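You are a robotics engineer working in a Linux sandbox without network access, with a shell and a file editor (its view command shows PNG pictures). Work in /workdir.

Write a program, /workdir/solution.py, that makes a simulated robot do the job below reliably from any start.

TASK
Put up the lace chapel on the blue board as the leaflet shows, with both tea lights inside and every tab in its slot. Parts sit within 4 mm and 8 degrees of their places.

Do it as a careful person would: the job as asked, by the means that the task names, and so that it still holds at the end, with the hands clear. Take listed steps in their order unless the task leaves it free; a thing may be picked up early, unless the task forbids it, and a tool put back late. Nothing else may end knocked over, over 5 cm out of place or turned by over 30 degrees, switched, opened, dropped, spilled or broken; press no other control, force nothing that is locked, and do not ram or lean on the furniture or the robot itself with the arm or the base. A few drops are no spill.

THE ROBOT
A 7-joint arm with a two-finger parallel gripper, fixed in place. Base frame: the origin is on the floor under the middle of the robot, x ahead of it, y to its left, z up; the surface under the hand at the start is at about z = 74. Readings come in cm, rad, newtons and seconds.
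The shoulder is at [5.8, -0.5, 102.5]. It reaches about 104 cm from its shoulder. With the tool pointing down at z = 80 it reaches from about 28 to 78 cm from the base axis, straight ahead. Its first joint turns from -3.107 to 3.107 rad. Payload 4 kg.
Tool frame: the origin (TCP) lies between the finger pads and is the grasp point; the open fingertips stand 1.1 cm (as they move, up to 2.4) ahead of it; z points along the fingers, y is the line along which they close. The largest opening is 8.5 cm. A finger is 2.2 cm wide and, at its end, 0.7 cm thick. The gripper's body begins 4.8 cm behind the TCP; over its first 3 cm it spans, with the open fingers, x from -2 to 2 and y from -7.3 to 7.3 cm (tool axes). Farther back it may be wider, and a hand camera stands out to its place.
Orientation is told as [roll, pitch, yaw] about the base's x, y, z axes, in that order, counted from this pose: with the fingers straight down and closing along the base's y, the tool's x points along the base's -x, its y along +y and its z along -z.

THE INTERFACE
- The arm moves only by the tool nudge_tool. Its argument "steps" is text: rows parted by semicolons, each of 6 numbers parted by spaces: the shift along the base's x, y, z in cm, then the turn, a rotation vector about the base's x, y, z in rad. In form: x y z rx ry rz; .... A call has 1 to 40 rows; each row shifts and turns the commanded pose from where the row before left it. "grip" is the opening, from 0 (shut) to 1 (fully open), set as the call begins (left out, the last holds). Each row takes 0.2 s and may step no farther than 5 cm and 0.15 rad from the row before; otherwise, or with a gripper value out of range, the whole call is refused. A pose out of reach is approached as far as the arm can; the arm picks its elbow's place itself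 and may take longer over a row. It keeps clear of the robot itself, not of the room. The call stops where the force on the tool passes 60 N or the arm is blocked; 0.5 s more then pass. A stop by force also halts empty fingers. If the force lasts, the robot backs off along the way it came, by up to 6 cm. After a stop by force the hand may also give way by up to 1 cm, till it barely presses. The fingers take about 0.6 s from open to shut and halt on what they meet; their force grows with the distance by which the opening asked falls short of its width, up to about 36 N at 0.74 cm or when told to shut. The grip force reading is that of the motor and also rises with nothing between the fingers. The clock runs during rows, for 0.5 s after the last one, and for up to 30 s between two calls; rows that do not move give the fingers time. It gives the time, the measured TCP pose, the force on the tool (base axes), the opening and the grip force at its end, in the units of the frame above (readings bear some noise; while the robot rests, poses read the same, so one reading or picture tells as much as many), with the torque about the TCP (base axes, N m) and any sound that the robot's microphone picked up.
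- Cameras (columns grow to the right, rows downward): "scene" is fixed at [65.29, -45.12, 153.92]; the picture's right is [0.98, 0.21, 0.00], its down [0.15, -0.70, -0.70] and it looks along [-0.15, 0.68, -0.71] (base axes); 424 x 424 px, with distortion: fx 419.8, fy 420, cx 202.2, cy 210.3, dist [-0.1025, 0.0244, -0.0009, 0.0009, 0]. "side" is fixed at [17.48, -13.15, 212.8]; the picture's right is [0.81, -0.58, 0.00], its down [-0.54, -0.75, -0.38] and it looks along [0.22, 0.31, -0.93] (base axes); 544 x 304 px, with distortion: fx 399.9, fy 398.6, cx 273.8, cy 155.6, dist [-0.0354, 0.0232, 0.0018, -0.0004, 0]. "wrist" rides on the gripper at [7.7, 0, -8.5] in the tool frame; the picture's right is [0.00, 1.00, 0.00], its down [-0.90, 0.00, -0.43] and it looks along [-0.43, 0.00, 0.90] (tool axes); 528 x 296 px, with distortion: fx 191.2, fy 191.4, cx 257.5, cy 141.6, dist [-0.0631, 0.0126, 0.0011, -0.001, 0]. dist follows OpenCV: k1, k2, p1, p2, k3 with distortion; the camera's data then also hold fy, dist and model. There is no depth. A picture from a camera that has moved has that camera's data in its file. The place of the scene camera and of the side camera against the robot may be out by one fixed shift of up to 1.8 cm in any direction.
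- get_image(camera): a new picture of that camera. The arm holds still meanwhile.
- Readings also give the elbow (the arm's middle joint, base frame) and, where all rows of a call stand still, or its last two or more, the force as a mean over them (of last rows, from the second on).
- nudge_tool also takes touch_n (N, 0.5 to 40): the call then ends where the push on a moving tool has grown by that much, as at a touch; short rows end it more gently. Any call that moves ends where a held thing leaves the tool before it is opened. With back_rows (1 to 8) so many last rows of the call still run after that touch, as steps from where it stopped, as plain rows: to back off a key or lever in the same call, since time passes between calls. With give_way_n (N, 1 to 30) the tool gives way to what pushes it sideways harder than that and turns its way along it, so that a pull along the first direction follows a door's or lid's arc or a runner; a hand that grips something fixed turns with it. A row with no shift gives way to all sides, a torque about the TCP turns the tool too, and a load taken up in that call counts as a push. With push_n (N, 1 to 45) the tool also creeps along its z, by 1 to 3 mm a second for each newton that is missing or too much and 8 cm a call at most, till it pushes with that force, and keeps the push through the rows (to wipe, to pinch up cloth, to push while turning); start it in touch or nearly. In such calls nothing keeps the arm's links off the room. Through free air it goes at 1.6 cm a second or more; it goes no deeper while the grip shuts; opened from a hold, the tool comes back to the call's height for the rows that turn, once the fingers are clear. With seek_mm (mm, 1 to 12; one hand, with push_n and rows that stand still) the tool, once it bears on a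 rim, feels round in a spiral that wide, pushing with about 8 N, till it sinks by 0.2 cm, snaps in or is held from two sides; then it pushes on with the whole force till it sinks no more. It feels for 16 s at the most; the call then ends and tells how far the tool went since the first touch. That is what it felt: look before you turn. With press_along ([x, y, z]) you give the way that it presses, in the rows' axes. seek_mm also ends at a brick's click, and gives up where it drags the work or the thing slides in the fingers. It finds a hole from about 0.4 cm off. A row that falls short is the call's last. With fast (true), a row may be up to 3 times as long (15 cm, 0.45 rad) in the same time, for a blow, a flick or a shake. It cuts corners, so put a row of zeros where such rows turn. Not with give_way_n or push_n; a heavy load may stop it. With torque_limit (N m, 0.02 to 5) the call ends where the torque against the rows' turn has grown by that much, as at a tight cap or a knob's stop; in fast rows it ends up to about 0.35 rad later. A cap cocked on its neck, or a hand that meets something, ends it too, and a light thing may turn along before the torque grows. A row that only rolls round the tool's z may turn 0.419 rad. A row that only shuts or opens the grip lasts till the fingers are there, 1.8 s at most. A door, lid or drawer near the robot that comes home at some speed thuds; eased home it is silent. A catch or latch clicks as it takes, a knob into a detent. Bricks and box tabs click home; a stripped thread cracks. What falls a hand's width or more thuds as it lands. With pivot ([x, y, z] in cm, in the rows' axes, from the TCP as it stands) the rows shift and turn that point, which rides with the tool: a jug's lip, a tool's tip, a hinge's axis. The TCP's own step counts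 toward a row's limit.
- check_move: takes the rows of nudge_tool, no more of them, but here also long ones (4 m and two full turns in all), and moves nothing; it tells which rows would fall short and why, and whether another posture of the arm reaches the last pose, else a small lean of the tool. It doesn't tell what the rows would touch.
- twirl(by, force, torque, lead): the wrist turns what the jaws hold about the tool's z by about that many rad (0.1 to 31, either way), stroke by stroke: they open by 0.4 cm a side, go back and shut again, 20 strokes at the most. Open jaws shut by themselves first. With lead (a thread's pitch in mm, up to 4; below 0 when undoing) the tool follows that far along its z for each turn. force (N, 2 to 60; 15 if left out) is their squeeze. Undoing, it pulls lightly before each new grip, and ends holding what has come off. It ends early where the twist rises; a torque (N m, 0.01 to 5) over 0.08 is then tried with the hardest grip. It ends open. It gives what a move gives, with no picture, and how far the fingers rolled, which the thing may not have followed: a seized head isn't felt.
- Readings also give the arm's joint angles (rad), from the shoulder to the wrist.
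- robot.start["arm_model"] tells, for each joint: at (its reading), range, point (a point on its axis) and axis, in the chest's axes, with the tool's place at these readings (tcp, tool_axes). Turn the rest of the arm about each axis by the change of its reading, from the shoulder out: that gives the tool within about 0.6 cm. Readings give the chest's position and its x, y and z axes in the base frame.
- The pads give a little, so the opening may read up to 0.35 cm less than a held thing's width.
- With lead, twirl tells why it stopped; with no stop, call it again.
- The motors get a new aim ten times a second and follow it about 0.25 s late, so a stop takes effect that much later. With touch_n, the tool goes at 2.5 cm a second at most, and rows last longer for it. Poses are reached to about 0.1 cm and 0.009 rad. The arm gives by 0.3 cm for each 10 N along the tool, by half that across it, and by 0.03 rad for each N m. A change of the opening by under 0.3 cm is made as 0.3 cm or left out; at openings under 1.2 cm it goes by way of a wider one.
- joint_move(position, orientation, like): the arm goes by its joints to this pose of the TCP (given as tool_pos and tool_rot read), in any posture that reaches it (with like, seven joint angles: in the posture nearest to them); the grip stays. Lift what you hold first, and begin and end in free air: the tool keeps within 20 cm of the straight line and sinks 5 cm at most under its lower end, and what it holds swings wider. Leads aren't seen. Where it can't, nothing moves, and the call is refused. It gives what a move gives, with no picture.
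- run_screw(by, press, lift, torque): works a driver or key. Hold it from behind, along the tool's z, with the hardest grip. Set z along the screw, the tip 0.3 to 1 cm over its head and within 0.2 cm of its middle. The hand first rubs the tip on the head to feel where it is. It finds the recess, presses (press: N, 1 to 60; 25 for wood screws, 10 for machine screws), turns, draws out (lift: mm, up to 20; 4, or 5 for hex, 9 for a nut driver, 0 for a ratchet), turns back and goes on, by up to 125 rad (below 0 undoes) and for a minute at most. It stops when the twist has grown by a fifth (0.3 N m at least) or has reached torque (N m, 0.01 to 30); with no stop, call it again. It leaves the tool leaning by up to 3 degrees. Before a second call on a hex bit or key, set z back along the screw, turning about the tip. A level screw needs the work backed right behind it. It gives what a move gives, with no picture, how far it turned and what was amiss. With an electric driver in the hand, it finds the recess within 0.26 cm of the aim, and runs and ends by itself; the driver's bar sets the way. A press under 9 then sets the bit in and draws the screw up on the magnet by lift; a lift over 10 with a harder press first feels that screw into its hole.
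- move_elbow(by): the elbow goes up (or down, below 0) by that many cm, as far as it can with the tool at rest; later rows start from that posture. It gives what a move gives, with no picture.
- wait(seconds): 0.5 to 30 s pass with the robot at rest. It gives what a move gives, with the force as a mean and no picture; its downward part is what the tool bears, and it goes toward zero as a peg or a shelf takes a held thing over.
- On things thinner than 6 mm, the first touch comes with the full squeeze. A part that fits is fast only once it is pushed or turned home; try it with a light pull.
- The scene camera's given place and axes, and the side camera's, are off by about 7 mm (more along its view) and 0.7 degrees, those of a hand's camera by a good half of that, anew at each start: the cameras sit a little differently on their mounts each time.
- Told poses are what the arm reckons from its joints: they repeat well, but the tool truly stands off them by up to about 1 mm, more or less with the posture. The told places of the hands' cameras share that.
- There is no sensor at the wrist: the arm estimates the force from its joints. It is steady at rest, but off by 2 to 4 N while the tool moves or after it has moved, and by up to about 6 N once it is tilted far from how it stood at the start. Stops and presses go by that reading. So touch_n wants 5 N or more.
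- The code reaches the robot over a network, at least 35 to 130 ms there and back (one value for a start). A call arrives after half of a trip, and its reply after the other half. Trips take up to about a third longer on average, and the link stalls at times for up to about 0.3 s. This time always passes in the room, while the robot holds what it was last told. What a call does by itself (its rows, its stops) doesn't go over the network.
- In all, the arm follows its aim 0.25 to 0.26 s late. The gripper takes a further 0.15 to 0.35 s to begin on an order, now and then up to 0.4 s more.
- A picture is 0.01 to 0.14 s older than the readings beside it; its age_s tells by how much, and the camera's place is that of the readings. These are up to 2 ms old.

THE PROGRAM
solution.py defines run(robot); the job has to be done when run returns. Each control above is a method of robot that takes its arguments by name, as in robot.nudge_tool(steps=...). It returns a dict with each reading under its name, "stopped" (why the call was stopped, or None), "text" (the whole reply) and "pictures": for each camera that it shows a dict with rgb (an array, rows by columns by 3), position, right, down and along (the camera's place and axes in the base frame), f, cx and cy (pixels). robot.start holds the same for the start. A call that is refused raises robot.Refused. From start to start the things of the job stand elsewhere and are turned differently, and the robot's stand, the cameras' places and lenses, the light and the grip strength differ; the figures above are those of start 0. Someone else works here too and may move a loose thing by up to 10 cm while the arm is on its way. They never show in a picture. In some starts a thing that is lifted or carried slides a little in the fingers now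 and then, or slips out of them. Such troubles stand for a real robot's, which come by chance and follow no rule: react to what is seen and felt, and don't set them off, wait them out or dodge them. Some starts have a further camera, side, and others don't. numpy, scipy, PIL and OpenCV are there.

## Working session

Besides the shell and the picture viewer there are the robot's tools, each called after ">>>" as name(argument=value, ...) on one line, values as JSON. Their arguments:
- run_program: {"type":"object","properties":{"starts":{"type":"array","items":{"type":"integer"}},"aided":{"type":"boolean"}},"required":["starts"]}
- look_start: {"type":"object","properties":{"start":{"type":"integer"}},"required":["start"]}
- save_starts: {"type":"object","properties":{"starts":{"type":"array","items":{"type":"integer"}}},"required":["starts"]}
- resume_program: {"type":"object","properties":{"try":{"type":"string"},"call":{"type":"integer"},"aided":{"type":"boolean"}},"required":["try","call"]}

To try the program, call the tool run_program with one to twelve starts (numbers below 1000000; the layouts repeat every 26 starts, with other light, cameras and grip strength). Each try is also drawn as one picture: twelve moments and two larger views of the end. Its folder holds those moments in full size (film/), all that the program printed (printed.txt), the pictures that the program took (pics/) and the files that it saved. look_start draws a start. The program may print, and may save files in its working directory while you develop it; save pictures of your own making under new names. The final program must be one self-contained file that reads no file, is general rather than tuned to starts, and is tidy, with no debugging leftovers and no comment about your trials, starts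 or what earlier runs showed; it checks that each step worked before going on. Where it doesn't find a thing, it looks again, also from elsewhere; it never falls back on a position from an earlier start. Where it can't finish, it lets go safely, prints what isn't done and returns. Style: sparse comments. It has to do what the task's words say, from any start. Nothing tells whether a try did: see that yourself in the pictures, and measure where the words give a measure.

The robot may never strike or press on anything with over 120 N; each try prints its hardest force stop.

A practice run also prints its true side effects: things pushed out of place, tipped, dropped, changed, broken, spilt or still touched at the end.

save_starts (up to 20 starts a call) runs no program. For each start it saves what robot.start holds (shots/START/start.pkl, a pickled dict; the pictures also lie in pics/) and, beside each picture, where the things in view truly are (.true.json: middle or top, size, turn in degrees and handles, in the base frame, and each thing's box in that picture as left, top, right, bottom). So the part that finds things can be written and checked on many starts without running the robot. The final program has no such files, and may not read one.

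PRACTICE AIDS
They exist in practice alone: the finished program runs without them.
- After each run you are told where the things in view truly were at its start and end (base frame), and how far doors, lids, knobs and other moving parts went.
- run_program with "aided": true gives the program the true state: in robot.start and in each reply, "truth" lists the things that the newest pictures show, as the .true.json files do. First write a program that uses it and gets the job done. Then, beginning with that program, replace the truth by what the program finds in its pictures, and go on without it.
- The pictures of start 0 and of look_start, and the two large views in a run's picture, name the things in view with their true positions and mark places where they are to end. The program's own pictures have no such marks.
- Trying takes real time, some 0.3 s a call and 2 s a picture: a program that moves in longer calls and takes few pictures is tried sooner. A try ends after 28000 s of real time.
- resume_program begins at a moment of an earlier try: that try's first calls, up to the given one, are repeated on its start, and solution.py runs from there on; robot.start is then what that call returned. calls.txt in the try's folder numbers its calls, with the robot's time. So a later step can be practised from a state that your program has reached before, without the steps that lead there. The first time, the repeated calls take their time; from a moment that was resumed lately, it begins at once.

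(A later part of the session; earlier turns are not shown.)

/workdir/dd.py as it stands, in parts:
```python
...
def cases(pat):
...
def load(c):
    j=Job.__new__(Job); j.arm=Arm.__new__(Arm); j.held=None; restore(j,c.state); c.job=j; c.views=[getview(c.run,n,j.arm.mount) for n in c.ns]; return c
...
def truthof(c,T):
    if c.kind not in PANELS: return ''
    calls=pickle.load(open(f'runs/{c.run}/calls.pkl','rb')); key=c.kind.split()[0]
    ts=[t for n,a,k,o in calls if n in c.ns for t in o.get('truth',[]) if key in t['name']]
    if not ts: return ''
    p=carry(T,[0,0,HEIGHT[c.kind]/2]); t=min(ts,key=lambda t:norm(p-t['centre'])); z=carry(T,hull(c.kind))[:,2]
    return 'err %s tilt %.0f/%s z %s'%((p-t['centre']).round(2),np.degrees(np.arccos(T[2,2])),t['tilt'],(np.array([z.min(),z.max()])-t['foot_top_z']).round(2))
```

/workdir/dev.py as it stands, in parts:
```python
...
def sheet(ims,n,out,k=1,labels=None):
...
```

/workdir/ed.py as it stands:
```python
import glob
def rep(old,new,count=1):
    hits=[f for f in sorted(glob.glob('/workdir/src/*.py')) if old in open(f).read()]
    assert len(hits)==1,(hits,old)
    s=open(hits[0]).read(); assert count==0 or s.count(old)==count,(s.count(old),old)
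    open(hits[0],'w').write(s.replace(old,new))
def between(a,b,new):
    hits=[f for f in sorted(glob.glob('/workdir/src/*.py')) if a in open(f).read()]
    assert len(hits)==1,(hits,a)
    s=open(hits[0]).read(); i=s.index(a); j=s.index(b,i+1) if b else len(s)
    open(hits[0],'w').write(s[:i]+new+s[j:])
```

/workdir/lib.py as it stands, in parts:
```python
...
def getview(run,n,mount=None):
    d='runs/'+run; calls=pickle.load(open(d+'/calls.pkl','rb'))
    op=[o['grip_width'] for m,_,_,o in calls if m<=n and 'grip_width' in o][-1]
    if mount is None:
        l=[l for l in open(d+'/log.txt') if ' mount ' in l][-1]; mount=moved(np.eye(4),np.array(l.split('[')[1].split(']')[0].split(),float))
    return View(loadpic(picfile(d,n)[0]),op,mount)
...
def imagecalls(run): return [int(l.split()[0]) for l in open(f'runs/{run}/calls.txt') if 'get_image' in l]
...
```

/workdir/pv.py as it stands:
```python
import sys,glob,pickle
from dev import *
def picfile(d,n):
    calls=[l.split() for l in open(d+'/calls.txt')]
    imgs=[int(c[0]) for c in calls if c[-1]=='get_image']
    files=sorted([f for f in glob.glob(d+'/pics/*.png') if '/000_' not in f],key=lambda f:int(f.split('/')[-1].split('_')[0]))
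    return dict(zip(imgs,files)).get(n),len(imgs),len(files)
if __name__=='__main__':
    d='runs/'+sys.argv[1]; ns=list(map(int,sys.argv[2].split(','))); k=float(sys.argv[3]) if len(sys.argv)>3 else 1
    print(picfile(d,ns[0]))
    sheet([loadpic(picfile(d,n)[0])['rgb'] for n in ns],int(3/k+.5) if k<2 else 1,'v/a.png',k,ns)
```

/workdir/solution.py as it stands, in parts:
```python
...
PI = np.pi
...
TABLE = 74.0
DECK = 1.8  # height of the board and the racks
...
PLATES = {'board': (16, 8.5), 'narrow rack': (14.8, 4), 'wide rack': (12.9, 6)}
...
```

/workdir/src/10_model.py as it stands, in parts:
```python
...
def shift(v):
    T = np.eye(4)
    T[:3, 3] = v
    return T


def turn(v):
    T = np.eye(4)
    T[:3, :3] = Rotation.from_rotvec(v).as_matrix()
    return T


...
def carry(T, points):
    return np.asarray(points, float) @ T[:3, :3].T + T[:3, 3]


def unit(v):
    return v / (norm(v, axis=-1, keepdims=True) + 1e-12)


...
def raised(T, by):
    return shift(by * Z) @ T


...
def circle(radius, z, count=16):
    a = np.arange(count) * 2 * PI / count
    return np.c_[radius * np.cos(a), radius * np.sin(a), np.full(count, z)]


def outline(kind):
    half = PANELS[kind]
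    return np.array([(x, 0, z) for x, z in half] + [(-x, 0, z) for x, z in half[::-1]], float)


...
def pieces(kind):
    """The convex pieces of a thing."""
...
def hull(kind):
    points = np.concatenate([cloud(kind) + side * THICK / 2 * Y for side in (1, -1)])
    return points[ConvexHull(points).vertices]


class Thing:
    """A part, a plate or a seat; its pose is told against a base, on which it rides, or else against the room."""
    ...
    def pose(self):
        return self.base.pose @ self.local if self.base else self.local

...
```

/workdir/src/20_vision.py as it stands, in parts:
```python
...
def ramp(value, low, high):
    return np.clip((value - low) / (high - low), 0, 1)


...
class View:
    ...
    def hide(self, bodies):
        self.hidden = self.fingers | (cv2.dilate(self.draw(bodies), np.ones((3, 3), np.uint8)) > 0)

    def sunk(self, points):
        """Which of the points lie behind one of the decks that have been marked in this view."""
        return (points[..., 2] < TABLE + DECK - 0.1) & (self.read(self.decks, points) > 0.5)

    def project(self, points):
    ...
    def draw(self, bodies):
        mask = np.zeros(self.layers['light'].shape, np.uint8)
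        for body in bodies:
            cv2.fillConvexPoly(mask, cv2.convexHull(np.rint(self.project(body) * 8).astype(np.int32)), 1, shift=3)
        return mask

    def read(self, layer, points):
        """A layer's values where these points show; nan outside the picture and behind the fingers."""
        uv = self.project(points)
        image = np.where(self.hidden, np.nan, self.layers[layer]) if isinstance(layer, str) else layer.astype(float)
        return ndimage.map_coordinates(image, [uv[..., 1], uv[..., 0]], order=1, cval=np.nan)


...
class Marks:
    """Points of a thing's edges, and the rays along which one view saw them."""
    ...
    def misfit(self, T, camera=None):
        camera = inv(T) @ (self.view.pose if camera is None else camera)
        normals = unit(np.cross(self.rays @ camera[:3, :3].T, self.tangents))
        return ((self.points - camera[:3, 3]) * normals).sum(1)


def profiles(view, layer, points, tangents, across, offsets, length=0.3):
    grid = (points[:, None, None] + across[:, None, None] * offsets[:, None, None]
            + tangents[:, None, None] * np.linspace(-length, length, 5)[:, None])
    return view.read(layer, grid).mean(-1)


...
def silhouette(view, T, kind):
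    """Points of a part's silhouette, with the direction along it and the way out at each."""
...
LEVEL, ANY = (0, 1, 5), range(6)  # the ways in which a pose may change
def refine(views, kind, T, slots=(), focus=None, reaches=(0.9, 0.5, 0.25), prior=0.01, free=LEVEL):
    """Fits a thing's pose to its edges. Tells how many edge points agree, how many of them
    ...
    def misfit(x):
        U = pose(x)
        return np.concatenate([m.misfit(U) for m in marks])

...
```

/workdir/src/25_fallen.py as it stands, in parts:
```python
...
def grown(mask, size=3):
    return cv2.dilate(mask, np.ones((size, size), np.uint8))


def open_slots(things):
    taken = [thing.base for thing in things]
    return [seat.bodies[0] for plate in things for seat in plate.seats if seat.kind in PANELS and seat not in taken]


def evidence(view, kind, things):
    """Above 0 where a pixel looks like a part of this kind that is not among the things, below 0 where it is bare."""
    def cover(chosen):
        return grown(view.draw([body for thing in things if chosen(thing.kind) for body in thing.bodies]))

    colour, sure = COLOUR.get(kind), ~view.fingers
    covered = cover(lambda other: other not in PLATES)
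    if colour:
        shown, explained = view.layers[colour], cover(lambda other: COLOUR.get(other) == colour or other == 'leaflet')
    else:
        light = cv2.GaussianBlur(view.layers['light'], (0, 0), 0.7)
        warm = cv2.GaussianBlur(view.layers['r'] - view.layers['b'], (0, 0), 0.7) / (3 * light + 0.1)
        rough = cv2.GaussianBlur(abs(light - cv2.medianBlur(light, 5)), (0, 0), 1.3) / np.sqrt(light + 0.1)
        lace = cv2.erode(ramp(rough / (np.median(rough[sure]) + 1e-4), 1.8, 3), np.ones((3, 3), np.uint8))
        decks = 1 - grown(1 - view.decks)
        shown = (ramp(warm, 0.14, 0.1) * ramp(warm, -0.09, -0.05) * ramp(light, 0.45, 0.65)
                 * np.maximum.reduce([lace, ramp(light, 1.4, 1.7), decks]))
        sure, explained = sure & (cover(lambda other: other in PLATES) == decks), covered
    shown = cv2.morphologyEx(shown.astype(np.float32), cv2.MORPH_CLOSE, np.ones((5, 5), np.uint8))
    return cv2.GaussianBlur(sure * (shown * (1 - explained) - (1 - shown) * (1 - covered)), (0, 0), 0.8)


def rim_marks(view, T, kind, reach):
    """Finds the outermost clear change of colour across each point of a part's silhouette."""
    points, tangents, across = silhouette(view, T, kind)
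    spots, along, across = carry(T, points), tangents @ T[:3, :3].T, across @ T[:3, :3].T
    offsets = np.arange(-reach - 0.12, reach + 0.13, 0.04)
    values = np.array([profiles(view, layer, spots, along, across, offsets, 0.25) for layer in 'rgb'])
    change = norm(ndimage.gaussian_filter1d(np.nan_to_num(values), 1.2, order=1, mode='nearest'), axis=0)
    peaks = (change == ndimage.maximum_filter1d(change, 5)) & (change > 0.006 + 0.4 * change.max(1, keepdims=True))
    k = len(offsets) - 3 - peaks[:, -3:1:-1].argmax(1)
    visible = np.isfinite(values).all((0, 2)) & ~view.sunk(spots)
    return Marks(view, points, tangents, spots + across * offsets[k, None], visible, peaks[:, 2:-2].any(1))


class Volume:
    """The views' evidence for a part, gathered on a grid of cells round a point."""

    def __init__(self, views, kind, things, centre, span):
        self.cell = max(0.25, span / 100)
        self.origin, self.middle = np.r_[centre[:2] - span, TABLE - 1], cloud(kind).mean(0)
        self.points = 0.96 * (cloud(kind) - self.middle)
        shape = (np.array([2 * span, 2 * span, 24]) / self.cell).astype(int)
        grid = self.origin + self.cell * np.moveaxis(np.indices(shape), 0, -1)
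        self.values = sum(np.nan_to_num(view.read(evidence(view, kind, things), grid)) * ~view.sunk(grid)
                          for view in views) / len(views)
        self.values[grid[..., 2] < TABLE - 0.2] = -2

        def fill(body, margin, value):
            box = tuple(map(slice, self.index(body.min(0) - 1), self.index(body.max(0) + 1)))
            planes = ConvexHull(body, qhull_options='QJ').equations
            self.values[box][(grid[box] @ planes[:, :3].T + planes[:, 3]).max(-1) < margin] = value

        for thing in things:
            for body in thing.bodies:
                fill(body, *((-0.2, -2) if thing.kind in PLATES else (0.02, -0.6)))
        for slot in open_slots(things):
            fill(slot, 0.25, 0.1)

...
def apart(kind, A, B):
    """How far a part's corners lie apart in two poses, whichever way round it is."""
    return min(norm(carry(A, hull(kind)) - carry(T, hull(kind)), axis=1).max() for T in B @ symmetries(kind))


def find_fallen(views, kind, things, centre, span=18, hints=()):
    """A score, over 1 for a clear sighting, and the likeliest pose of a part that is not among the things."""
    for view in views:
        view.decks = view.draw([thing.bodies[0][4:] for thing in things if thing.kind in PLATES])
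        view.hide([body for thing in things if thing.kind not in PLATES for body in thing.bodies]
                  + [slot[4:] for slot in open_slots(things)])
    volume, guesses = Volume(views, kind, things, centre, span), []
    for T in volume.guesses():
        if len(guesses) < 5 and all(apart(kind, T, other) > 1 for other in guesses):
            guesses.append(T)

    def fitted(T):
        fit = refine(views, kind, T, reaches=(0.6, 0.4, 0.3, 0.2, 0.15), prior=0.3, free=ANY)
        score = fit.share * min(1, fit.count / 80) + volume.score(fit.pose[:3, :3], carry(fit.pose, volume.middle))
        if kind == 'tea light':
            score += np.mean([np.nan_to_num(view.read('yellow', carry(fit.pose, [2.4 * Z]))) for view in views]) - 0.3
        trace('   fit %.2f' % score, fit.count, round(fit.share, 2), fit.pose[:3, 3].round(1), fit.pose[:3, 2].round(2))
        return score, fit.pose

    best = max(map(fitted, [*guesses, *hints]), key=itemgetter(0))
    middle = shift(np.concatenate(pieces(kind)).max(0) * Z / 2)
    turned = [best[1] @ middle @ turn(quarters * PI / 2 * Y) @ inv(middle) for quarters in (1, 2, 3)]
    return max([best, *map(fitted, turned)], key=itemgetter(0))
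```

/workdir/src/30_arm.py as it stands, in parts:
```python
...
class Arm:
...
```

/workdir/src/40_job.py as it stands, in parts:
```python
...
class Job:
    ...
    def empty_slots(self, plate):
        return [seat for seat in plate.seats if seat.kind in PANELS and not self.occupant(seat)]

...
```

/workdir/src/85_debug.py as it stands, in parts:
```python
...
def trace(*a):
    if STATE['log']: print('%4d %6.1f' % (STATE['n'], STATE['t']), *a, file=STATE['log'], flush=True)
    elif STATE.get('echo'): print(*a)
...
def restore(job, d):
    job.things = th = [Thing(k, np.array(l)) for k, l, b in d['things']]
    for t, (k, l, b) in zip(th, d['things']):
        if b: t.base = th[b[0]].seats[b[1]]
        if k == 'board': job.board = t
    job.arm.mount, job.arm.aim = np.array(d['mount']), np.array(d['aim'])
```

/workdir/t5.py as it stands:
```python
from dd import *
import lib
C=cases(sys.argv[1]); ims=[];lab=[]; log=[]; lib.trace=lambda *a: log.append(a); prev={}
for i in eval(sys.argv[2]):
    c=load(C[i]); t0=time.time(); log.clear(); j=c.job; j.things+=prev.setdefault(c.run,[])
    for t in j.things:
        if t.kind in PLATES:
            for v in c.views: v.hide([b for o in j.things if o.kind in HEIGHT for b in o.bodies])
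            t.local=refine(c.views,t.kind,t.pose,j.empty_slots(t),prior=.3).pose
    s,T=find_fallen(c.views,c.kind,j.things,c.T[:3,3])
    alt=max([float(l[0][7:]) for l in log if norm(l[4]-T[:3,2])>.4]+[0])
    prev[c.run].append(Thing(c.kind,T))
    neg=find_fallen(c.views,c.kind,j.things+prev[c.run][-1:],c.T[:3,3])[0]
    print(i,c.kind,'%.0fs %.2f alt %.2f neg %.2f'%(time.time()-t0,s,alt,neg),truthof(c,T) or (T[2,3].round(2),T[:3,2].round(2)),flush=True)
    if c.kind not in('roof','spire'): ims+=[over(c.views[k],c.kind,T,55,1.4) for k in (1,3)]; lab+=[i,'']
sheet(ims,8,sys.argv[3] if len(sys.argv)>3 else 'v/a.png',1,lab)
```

View /workdir/v/a.png

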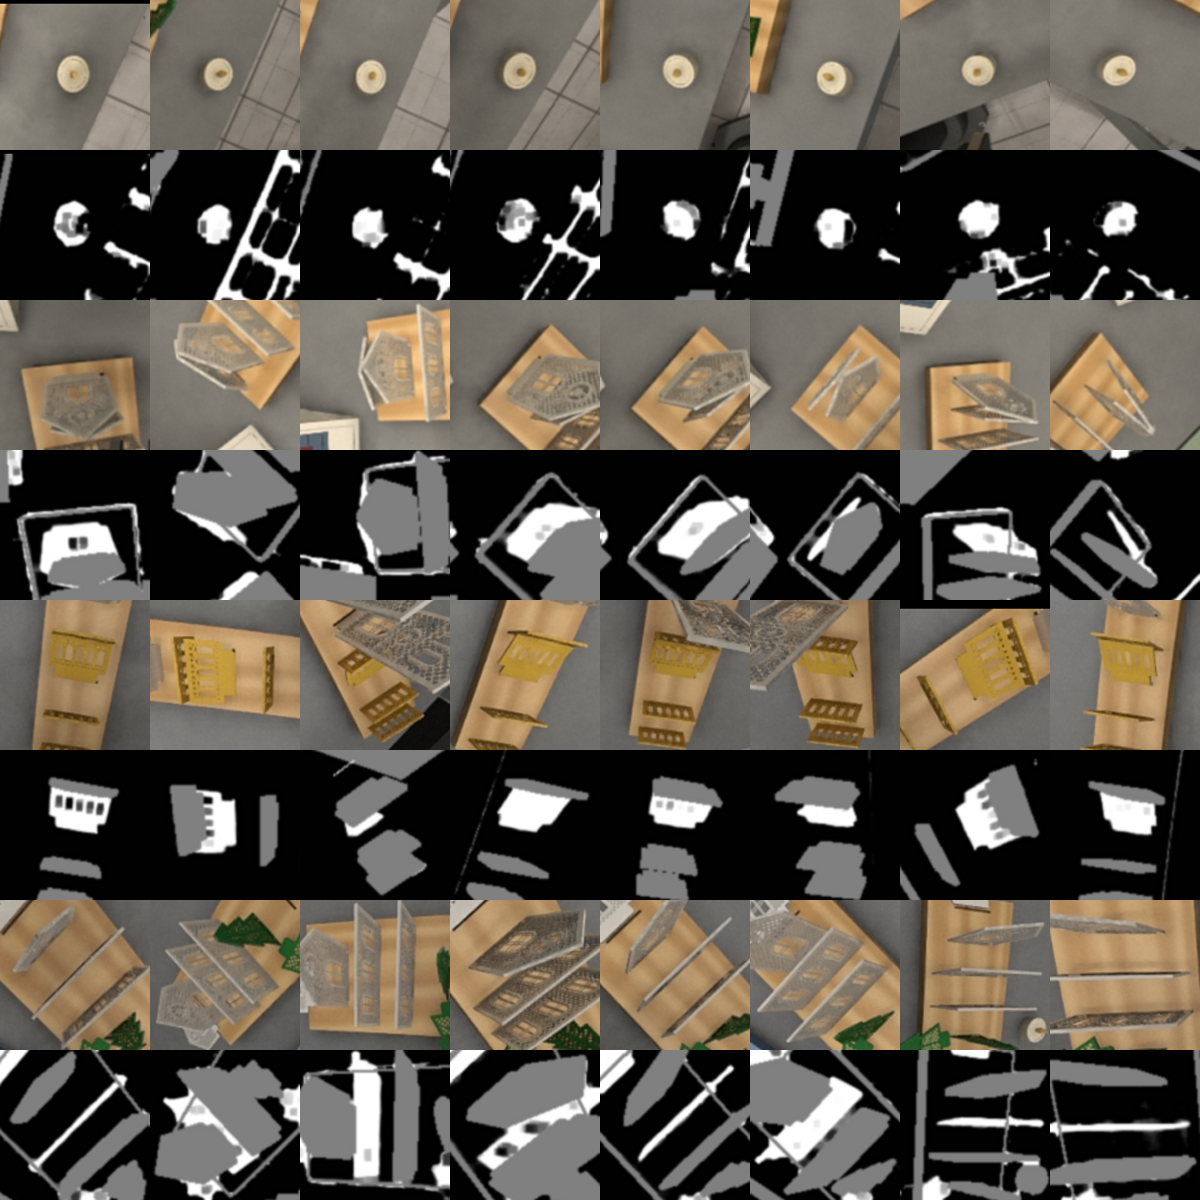

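```bash
cd /workdir && python3 - <<'E'
from ed import *
between("def evidence(view","class Volume",'''def evidence(view, kind, things):
    """1 where a pixel looks like a part of this kind that is not among the things, -1 where it is bare, else 0."""
    def cover(chosen):
        return grown(view.draw([body for thing in things if chosen(thing.kind) for body in thing.bodies]))

    colour, sure = COLOUR.get(kind), ~view.fingers
    covered = cover(lambda other: other not in PLATES)
    if colour:
        shown, explained = view.layers[colour], cover(lambda other: COLOUR.get(other) == colour or other == 'leaflet')
    else:
        light = cv2.GaussianBlur(view.layers['light'], (0, 0), 0.7)
        warm = cv2.GaussianBlur(view.layers['r'] - view.layers['b'], (0, 0), 0.7) / (3 * light + 0.1)
        if kind == 'tea light':
            tint, sign = ramp(warm, 0.17, 0.14), ramp(warm, 0.025, 0.05)
        else:
            rough = cv2.GaussianBlur(abs(light - cv2.medianBlur(light, 5)), (0, 0), 1.3) / np.sqrt(light + 0.1)
            tint = ramp(warm, 0.14, 0.1) * ramp(light, 0.45, 0.65)
            sign = 1 - grown(ramp(rough / (np.median(rough[sure]) + 1e-4), 3, 1.8))
        decks = 1 - grown(1 - view.decks)
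        shown = tint * ramp(warm, -0.09, -0.05) * np.maximum.reduce([sign, ramp(light, 1.4, 1.7), decks])
        sure, explained = sure & (cover(lambda other: other in PLATES) == decks), covered
    shown = cv2.morphologyEx(shown.astype(np.float32), cv2.MORPH_CLOSE, np.ones((5, 5), np.uint8))
    return cv2.GaussianBlur(sure * (shown * (1 - explained) - (1 - shown) * (1 - covered)), (0, 0), 0.6)


def rim_marks(view, T, kind, reach):
    """Finds the outermost change of colour across each point of a silhouette where the evidence for the part ends."""
    points, tangents, across = silhouette(view, T, kind)
    spots, along, across = carry(T, points), tangents @ T[:3, :3].T, across @ T[:3, :3].T
    offsets = np.arange(-reach - 0.28, reach + 0.29, 0.04)
    *colours, found = [np.nan_to_num(profiles(view, view.layers[layer], spots, along, across, offsets, 0.25))
                       for layer in ('r', 'g', 'b', 'found')]
    change = norm(ndimage.gaussian_filter1d(colours, 1.2, order=1, mode='nearest'), axis=0)
    peaks = (change * (change == ndimage.maximum_filter1d(change, 5)))[:, 7:-7]
    peaks *= (np.maximum(found[:, :-14], found[:, 4:-10]) > 0.1) & (found[:, 14:] < -0.3)
    peaks = peaks > 0.004 + 0.5 * peaks.max(1, keepdims=True)
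    seen = spots + across * offsets[-8 - peaks[:, ::-1].argmax(1), None]
    visible = (abs(found[:, len(offsets) // 2 + 7]) > 0.3) & ~view.sunk(spots)
    return Marks(view, points, tangents, seen, visible, peaks.any(1))


def overlap(views, kind, T):
    """How well a part's silhouettes coincide with the evidence near them, from 0 to 1."""
    common, either = 0, 300
    for view in views:
        bodies = Thing(kind, T).bodies
        for body in bodies:
            body[view.sunk(body), 2] = TABLE + DECK
        inside, found = view.draw(bodies), view.layers['found']
        common += found[inside > 0].clip(0).sum()
        either += found[grown(inside, 25) > 0].clip(0).sum() - found[inside > 0].clip(None, 0).sum()
    return common / either


''')
between("def find_fallen(",None,'''def find_fallen(views, kind, things, centre, span=18, hints=()):
    """A score, over 1 for a clear sighting, and the likeliest pose of a part that is not among the things."""
    for view in views:
        view.decks = view.draw([thing.bodies[0][4:] for thing in things if thing.kind in PLATES])
        view.hide([body for thing in things if thing.kind in ('roof', 'spire', 'leaflet') for body in thing.bodies])
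        view.layers['found'] = evidence(view, kind, things)
    volume, guesses = Volume(views, kind, things, centre, span), []
    for T in sorted([*volume.guesses(), *hints], key=lambda T: -overlap(views, kind, T)):
        if len(guesses) < 6 and all(apart(kind, T, other) > 0.8 for other in guesses):
            guesses.append(T)

    def fitted(T):
        T, count, _, share = refine(views, kind, T, reaches=(0.8, 0.5, 0.3, 0.2, 0.15), prior=0.3, free=ANY)
        score = share * min(1, count / 80) + overlap(views, kind, T)
        if kind == 'tea light':
            score += np.mean([np.nan_to_num(view.read('yellow', carry(T, [2.4 * Z]))) for view in views]) - 0.5
        trace('   fit %.2f' % score, count, round(share, 2), T[:3, 3].round(1), T[:3, 2].round(2))
        return score, T

    best = max(map(fitted, guesses), key=itemgetter(0))
    middle = shift(np.concatenate(pieces(kind)).max(0) * Z / 2)
    turned = [best[1] @ middle @ turn(quarters * PI / 2 * Y) @ inv(middle) for quarters in range(4)]
    return max([best, *map(fitted, turned)], key=itemgetter(0))
''')
rep("view.read(evidence(view, kind, things), grid)","view.read(view.layers['found'], grid)")
s=open('t5.py').read().replace("s,T=find_fallen(c.views,c.kind,j.things,c.T[:3,3])","s,T=find_fallen(c.views,c.kind,j.things,c.T[:3,3],hints=[raised(q.pose,h) for t in j.things for q in j.empty_slots(t) if q.kind==c.kind for h in (0,.9)])")
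open('t5.py','w').write(s)
E
rm -f v/a.png v/b.png; export OMP_NUM_THREADS=1; python3 t5.py '017*' 'range(15)' > o1.txt 2>&1 & python3 t5.py '017*' 'range(15,31)' v/b.png > o2.txt 2>&1; wait; cat o1.txt o2.txt
```

```text
0 tea light 24s 1.81 alt 0.84 neg 0.38 (np.float64(73.91), array([-0.12, -0.17,  0.98]))
1 gable 32s 1.39 alt 1.15 neg 0.53 err [ 0.05  0.16 -0.15] tilt 24/24 z [-0.2  -0.11]
2 tall wall 28s 1.57 alt 1.30 neg 0.48 err [-0.03  0.1   0.03] tilt 18/18 z [-0.01  0.06]
3 fence 24s 1.19 alt 1.03 neg 0.75 err [-0.07  0.12 -0.14] tilt 11/13 z [ 0.08 -0.32]
4 fir 29s 1.07 alt 0.57 neg 0.00 err [ 0.06  0.07 -0.1 ] tilt 20/20 z [-0.17 -0.03]
5 roof 27s 1.78 alt 0.85 neg 0.17 (np.float64(74.03), array([ 0.  , -0.01,  1.  ]))
6 spire 22s 1.70 alt 0.65 neg 0.00 (np.float64(74.03), array([0.  , 0.01, 1.  ]))
7 long wall 27s 1.59 alt 1.49 neg 0.49 err [ 0.12  0.18 -0.15] tilt 7/7 z [-0.04 -0.07]
8 tea light 22s 1.56 alt 0.83 neg -0.02 (np.float64(75.59), array([ 0.76,  0.65, -0.  ]))
9 gable 26s 1.79 alt 0.79 neg 0.50 err [0.   0.06 0.01] tilt 105/104 z [-0.02  0.21]
10 tall wall 24s 1.82 alt 1.52 neg 0.82 err [0.04 0.01 0.02] tilt 89/90 z [-0.14  0.2 ]
11 fence 22s 1.52 alt 1.34 neg 0.45 err [0.05 0.05 0.04] tilt 122/122 z [-0.02 -0.01]
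12 fir 27s 1.26 alt 0.62 neg 0.00 err [ 0.03  0.07 -0.  ] tilt 22/23 z [-0.12  0.01]
13 roof 25s 1.88 alt 0.94 neg 0.00 (np.float64(74.01), array([ 0., -0.,  1.]))
14 spire 21s 1.81 alt 0.78 neg 0.00 (np.float64(73.97), array([-0.  ,  0.01,  1.  ]))
15 tea light 21s 2.35 alt 1.34 neg 0.06 (np.float64(73.97), array([0.  , 0.01, 1.  ]))
16 gable 22s 1.61 alt 1.05 neg 0.54 err [-0.01 -0.01 -0.  ] tilt 26/26 z [-0.09 -0.04]
17 tall wall 23s 1.62 alt 1.42 neg 0.64 err [-0.03 -0.02 -0.03] tilt 17/17 z [-0.08  0.02]
18 fence 21s 1.36 alt 1.26 neg 0.45 err [-0.04  0.01  0.01] tilt 1/1 z [-0.04 -0.03]
19 fir 26s 1.14 alt 0.83 neg 0.00 err [ 0.01 -0.05 -0.05] tilt 0/0 z [-0.05 -0.05]
20 roof 26s 1.84 alt 0.94 neg 0.00 (np.float64(74.01), array([-0.  , -0.01,  1.  ]))
21 spire 22s 1.79 alt 0.85 neg 0.01 (np.float64(74.01), array([-0.  , -0.01,  1.  ]))
22 long wall 28s 1.81 alt 1.56 neg 0.71 err [-0.04 -0.02 -0.01] tilt 0/0 z [-0.01 -0.01]
23 tea light 24s 2.28 alt 1.17 neg 0.23 (np.float64(74.0), array([-0.03, -0.05,  1.  ]))
24 gable 26s 1.47 alt 0.94 neg 0.53 err [-0.15 -0.03  0.15] tilt 101/101 z [0.22 0.23]
25 tall wall 21s 1.73 alt 1.46 neg 0.53 err [ 0.01 -0.01 -0.03] tilt 0/0 z [-0.03  0.08]
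26 fence 23s 1.91 alt 1.53 neg 0.19 err [ 0.07  0.05 -0.02] tilt 64/65 z [-0.06 -0.08]
27 fir 26s 1.77 alt 0.73 neg 0.00 err [0.02 0.02 0.04] tilt 90/90 z [-0.04  0.15]
28 roof 27s 1.85 alt 0.85 neg 0.08 (np.float64(74.01), array([-0., -0.,  1.]))
29 spire 21s 1.82 alt 0.65 neg 0.00 (np.float64(73.98), array([ 0.01, -0.  ,  1.  ]))
30 long wall 22s 1.83 alt 1.68 neg 0.84 err [0.05 0.03 0.04] tilt 0/1 z [0.04 0.05]
```

```bash
cd /workdir && rm -f v/a.png; cat > t7.py <<'E'
from dd import *
C=cases(sys.argv[1]); ims=[]
for i in eval(sys.argv[2]):
    c=load(C[i]); s,T=find_fallen(c.views,c.kind,c.job.things,c.T[:3,3]); print(i,s,truthof(c,T))
    vs=sorted(c.views,key=lambda v:-abs(unit(v.pose[:3,3]-T[:3,3])@T[:3,1]))
    for v in vs[0],vs[2],vs[4]:
        res=28; ur,vr=(-4.5,4.5),(-1,11.5)
        a,b=np.meshgrid(np.arange(ur[0],ur[1],1/res),np.arange(vr[1],vr[0],-1/res)); uv=v.project(carry(T,np.stack([a,0*a,b],-1))).astype(np.float32)
        im=cv2.remap(v.lens['rgb'],uv[...,0],uv[...,1],cv2.INTER_CUBIC); px=lambda p:np.rint(np.c_[(p[:,0]-ur[0])*res,(vr[1]-p[:,2])*res]).astype(np.int32)
        cv2.polylines(im,[px(outline(c.kind))],True,(255,0,255),1)
        m=rim_marks(v,T,c.kind,.15)
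        for p,e in zip(px(m.points),m.misfit(T)): cv2.circle(im,tuple(p),3,(0,255,255) if abs(e)<.09 else (255,0,0),-1)
        ims.append(im)
sheet([ims[3*i+k] for k in range(3) for i in range(len(ims)//3)],len(ims)//3,'v/a.png')
E
python3 t7.py '017*' '[24,9,27,4,19]'
```

```text
24 1.516748003452172 err [-0.02 -0.01  0.22] tilt 104/101 z [0.06 0.51]
9 1.7835915418558304 err [0.   0.06 0.02] tilt 105/104 z [-0.03  0.22]
27 1.7598540911878064 err [0.02 0.02 0.04] tilt 90/90 z [-0.03  0.14]
4 1.063037875011178 err [ 0.06  0.09 -0.1 ] tilt 20/20 z [-0.18 -0.03]
19 1.1456281951327598 err [ 0.01 -0.05 -0.05] tilt 0/0 z [-0.06 -0.05]
```

View /workdir/v/a.png

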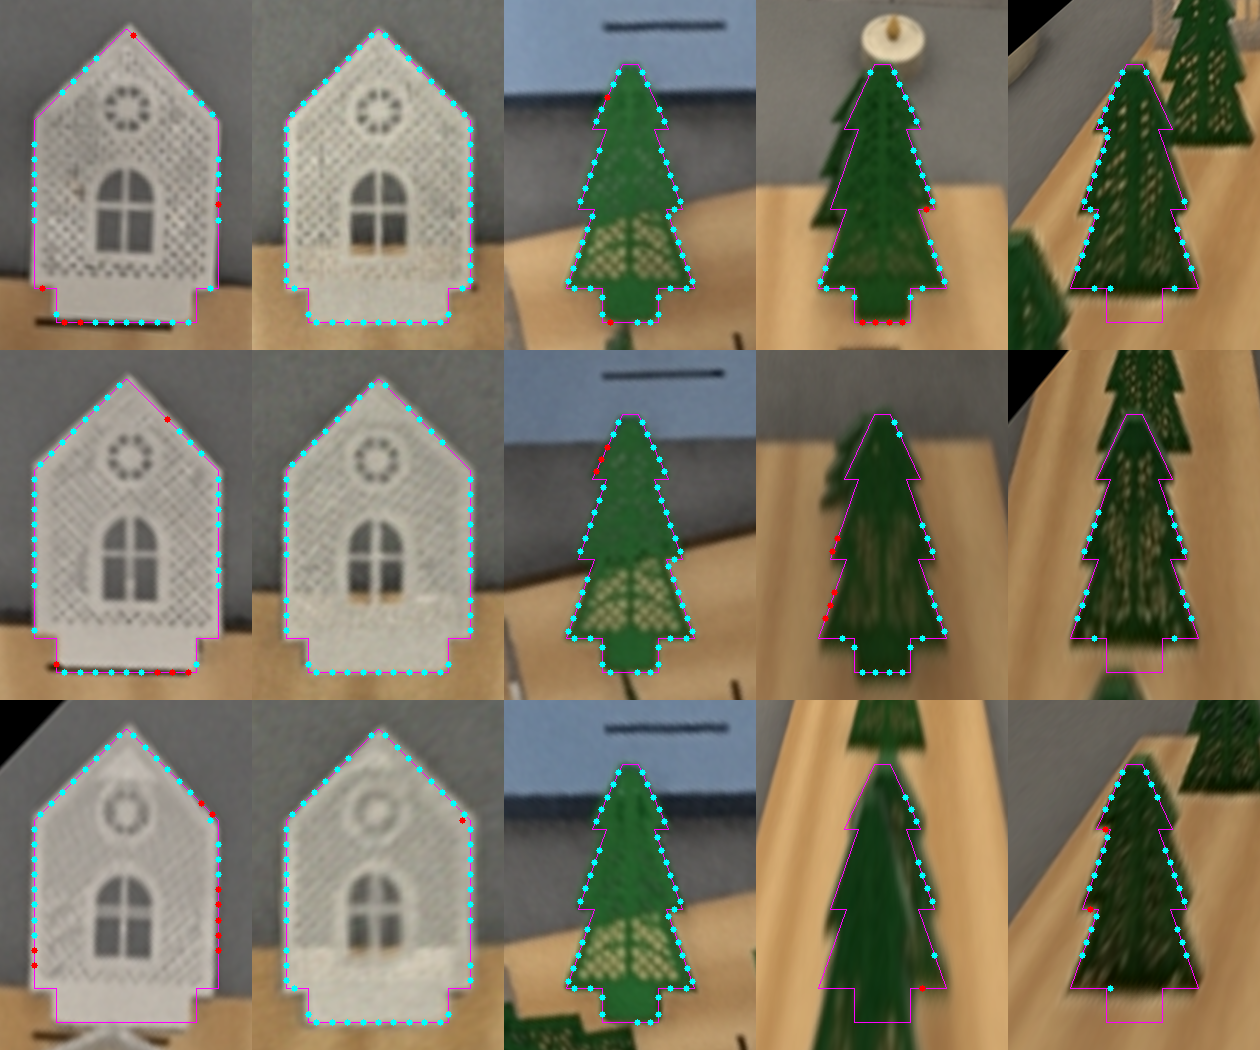

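```bash
cd /workdir && python3 - <<'E'
from ed import *
rep("    colour, sure = COLOUR.get(kind), ~view.fingers\n","    colour, sure = COLOUR.get(kind), ~view.fingers & (grown(view.draw([slot[4:] for slot in open_slots(things)])) == 0)\n")
E
cat > t8.py <<'E'
from lib import *
ims=[];lab=[]
for d in sorted(glob.glob('runs/01[67]*')):
    run=d[5:]; st=pickle.load(open(d+'/states.pkl','rb')); st=st[min(st)]; j=Job.__new__(Job); j.arm=Arm.__new__(Arm); restore(j,st)
    vs=[getview(run,n,j.arm.mount) for n in imagecalls(run)[:7]]
    res=2.4; a,b=np.meshgrid(np.arange(5,105,1/res),np.arange(90,-90,-1/res)); g=np.stack([a,b,0*a+74],-1)
    im=np.clip(np.nan_to_num(np.dstack([np.nanmedian([v.read(k,g) for v in vs],0) for k in 'rgb']))*110,0,255).astype(np.uint8).copy()
    px=lambda p:np.rint(np.c_[(p[:,0]-5)*res,(90-p[:,1])*res]).astype(np.int32)
    for t in j.things: cv2.polylines(im,[cv2.convexHull(px(carry(t.pose,hull(t.kind))))],True,(255,0,255),1)
    ims.append(im); lab.append(run[9:])
sheet(ims,5,'v/a.png',1,lab)
E
rm -f v/a.png; python3 t8.py 2>/dev/null
```

```text
(no output)
```

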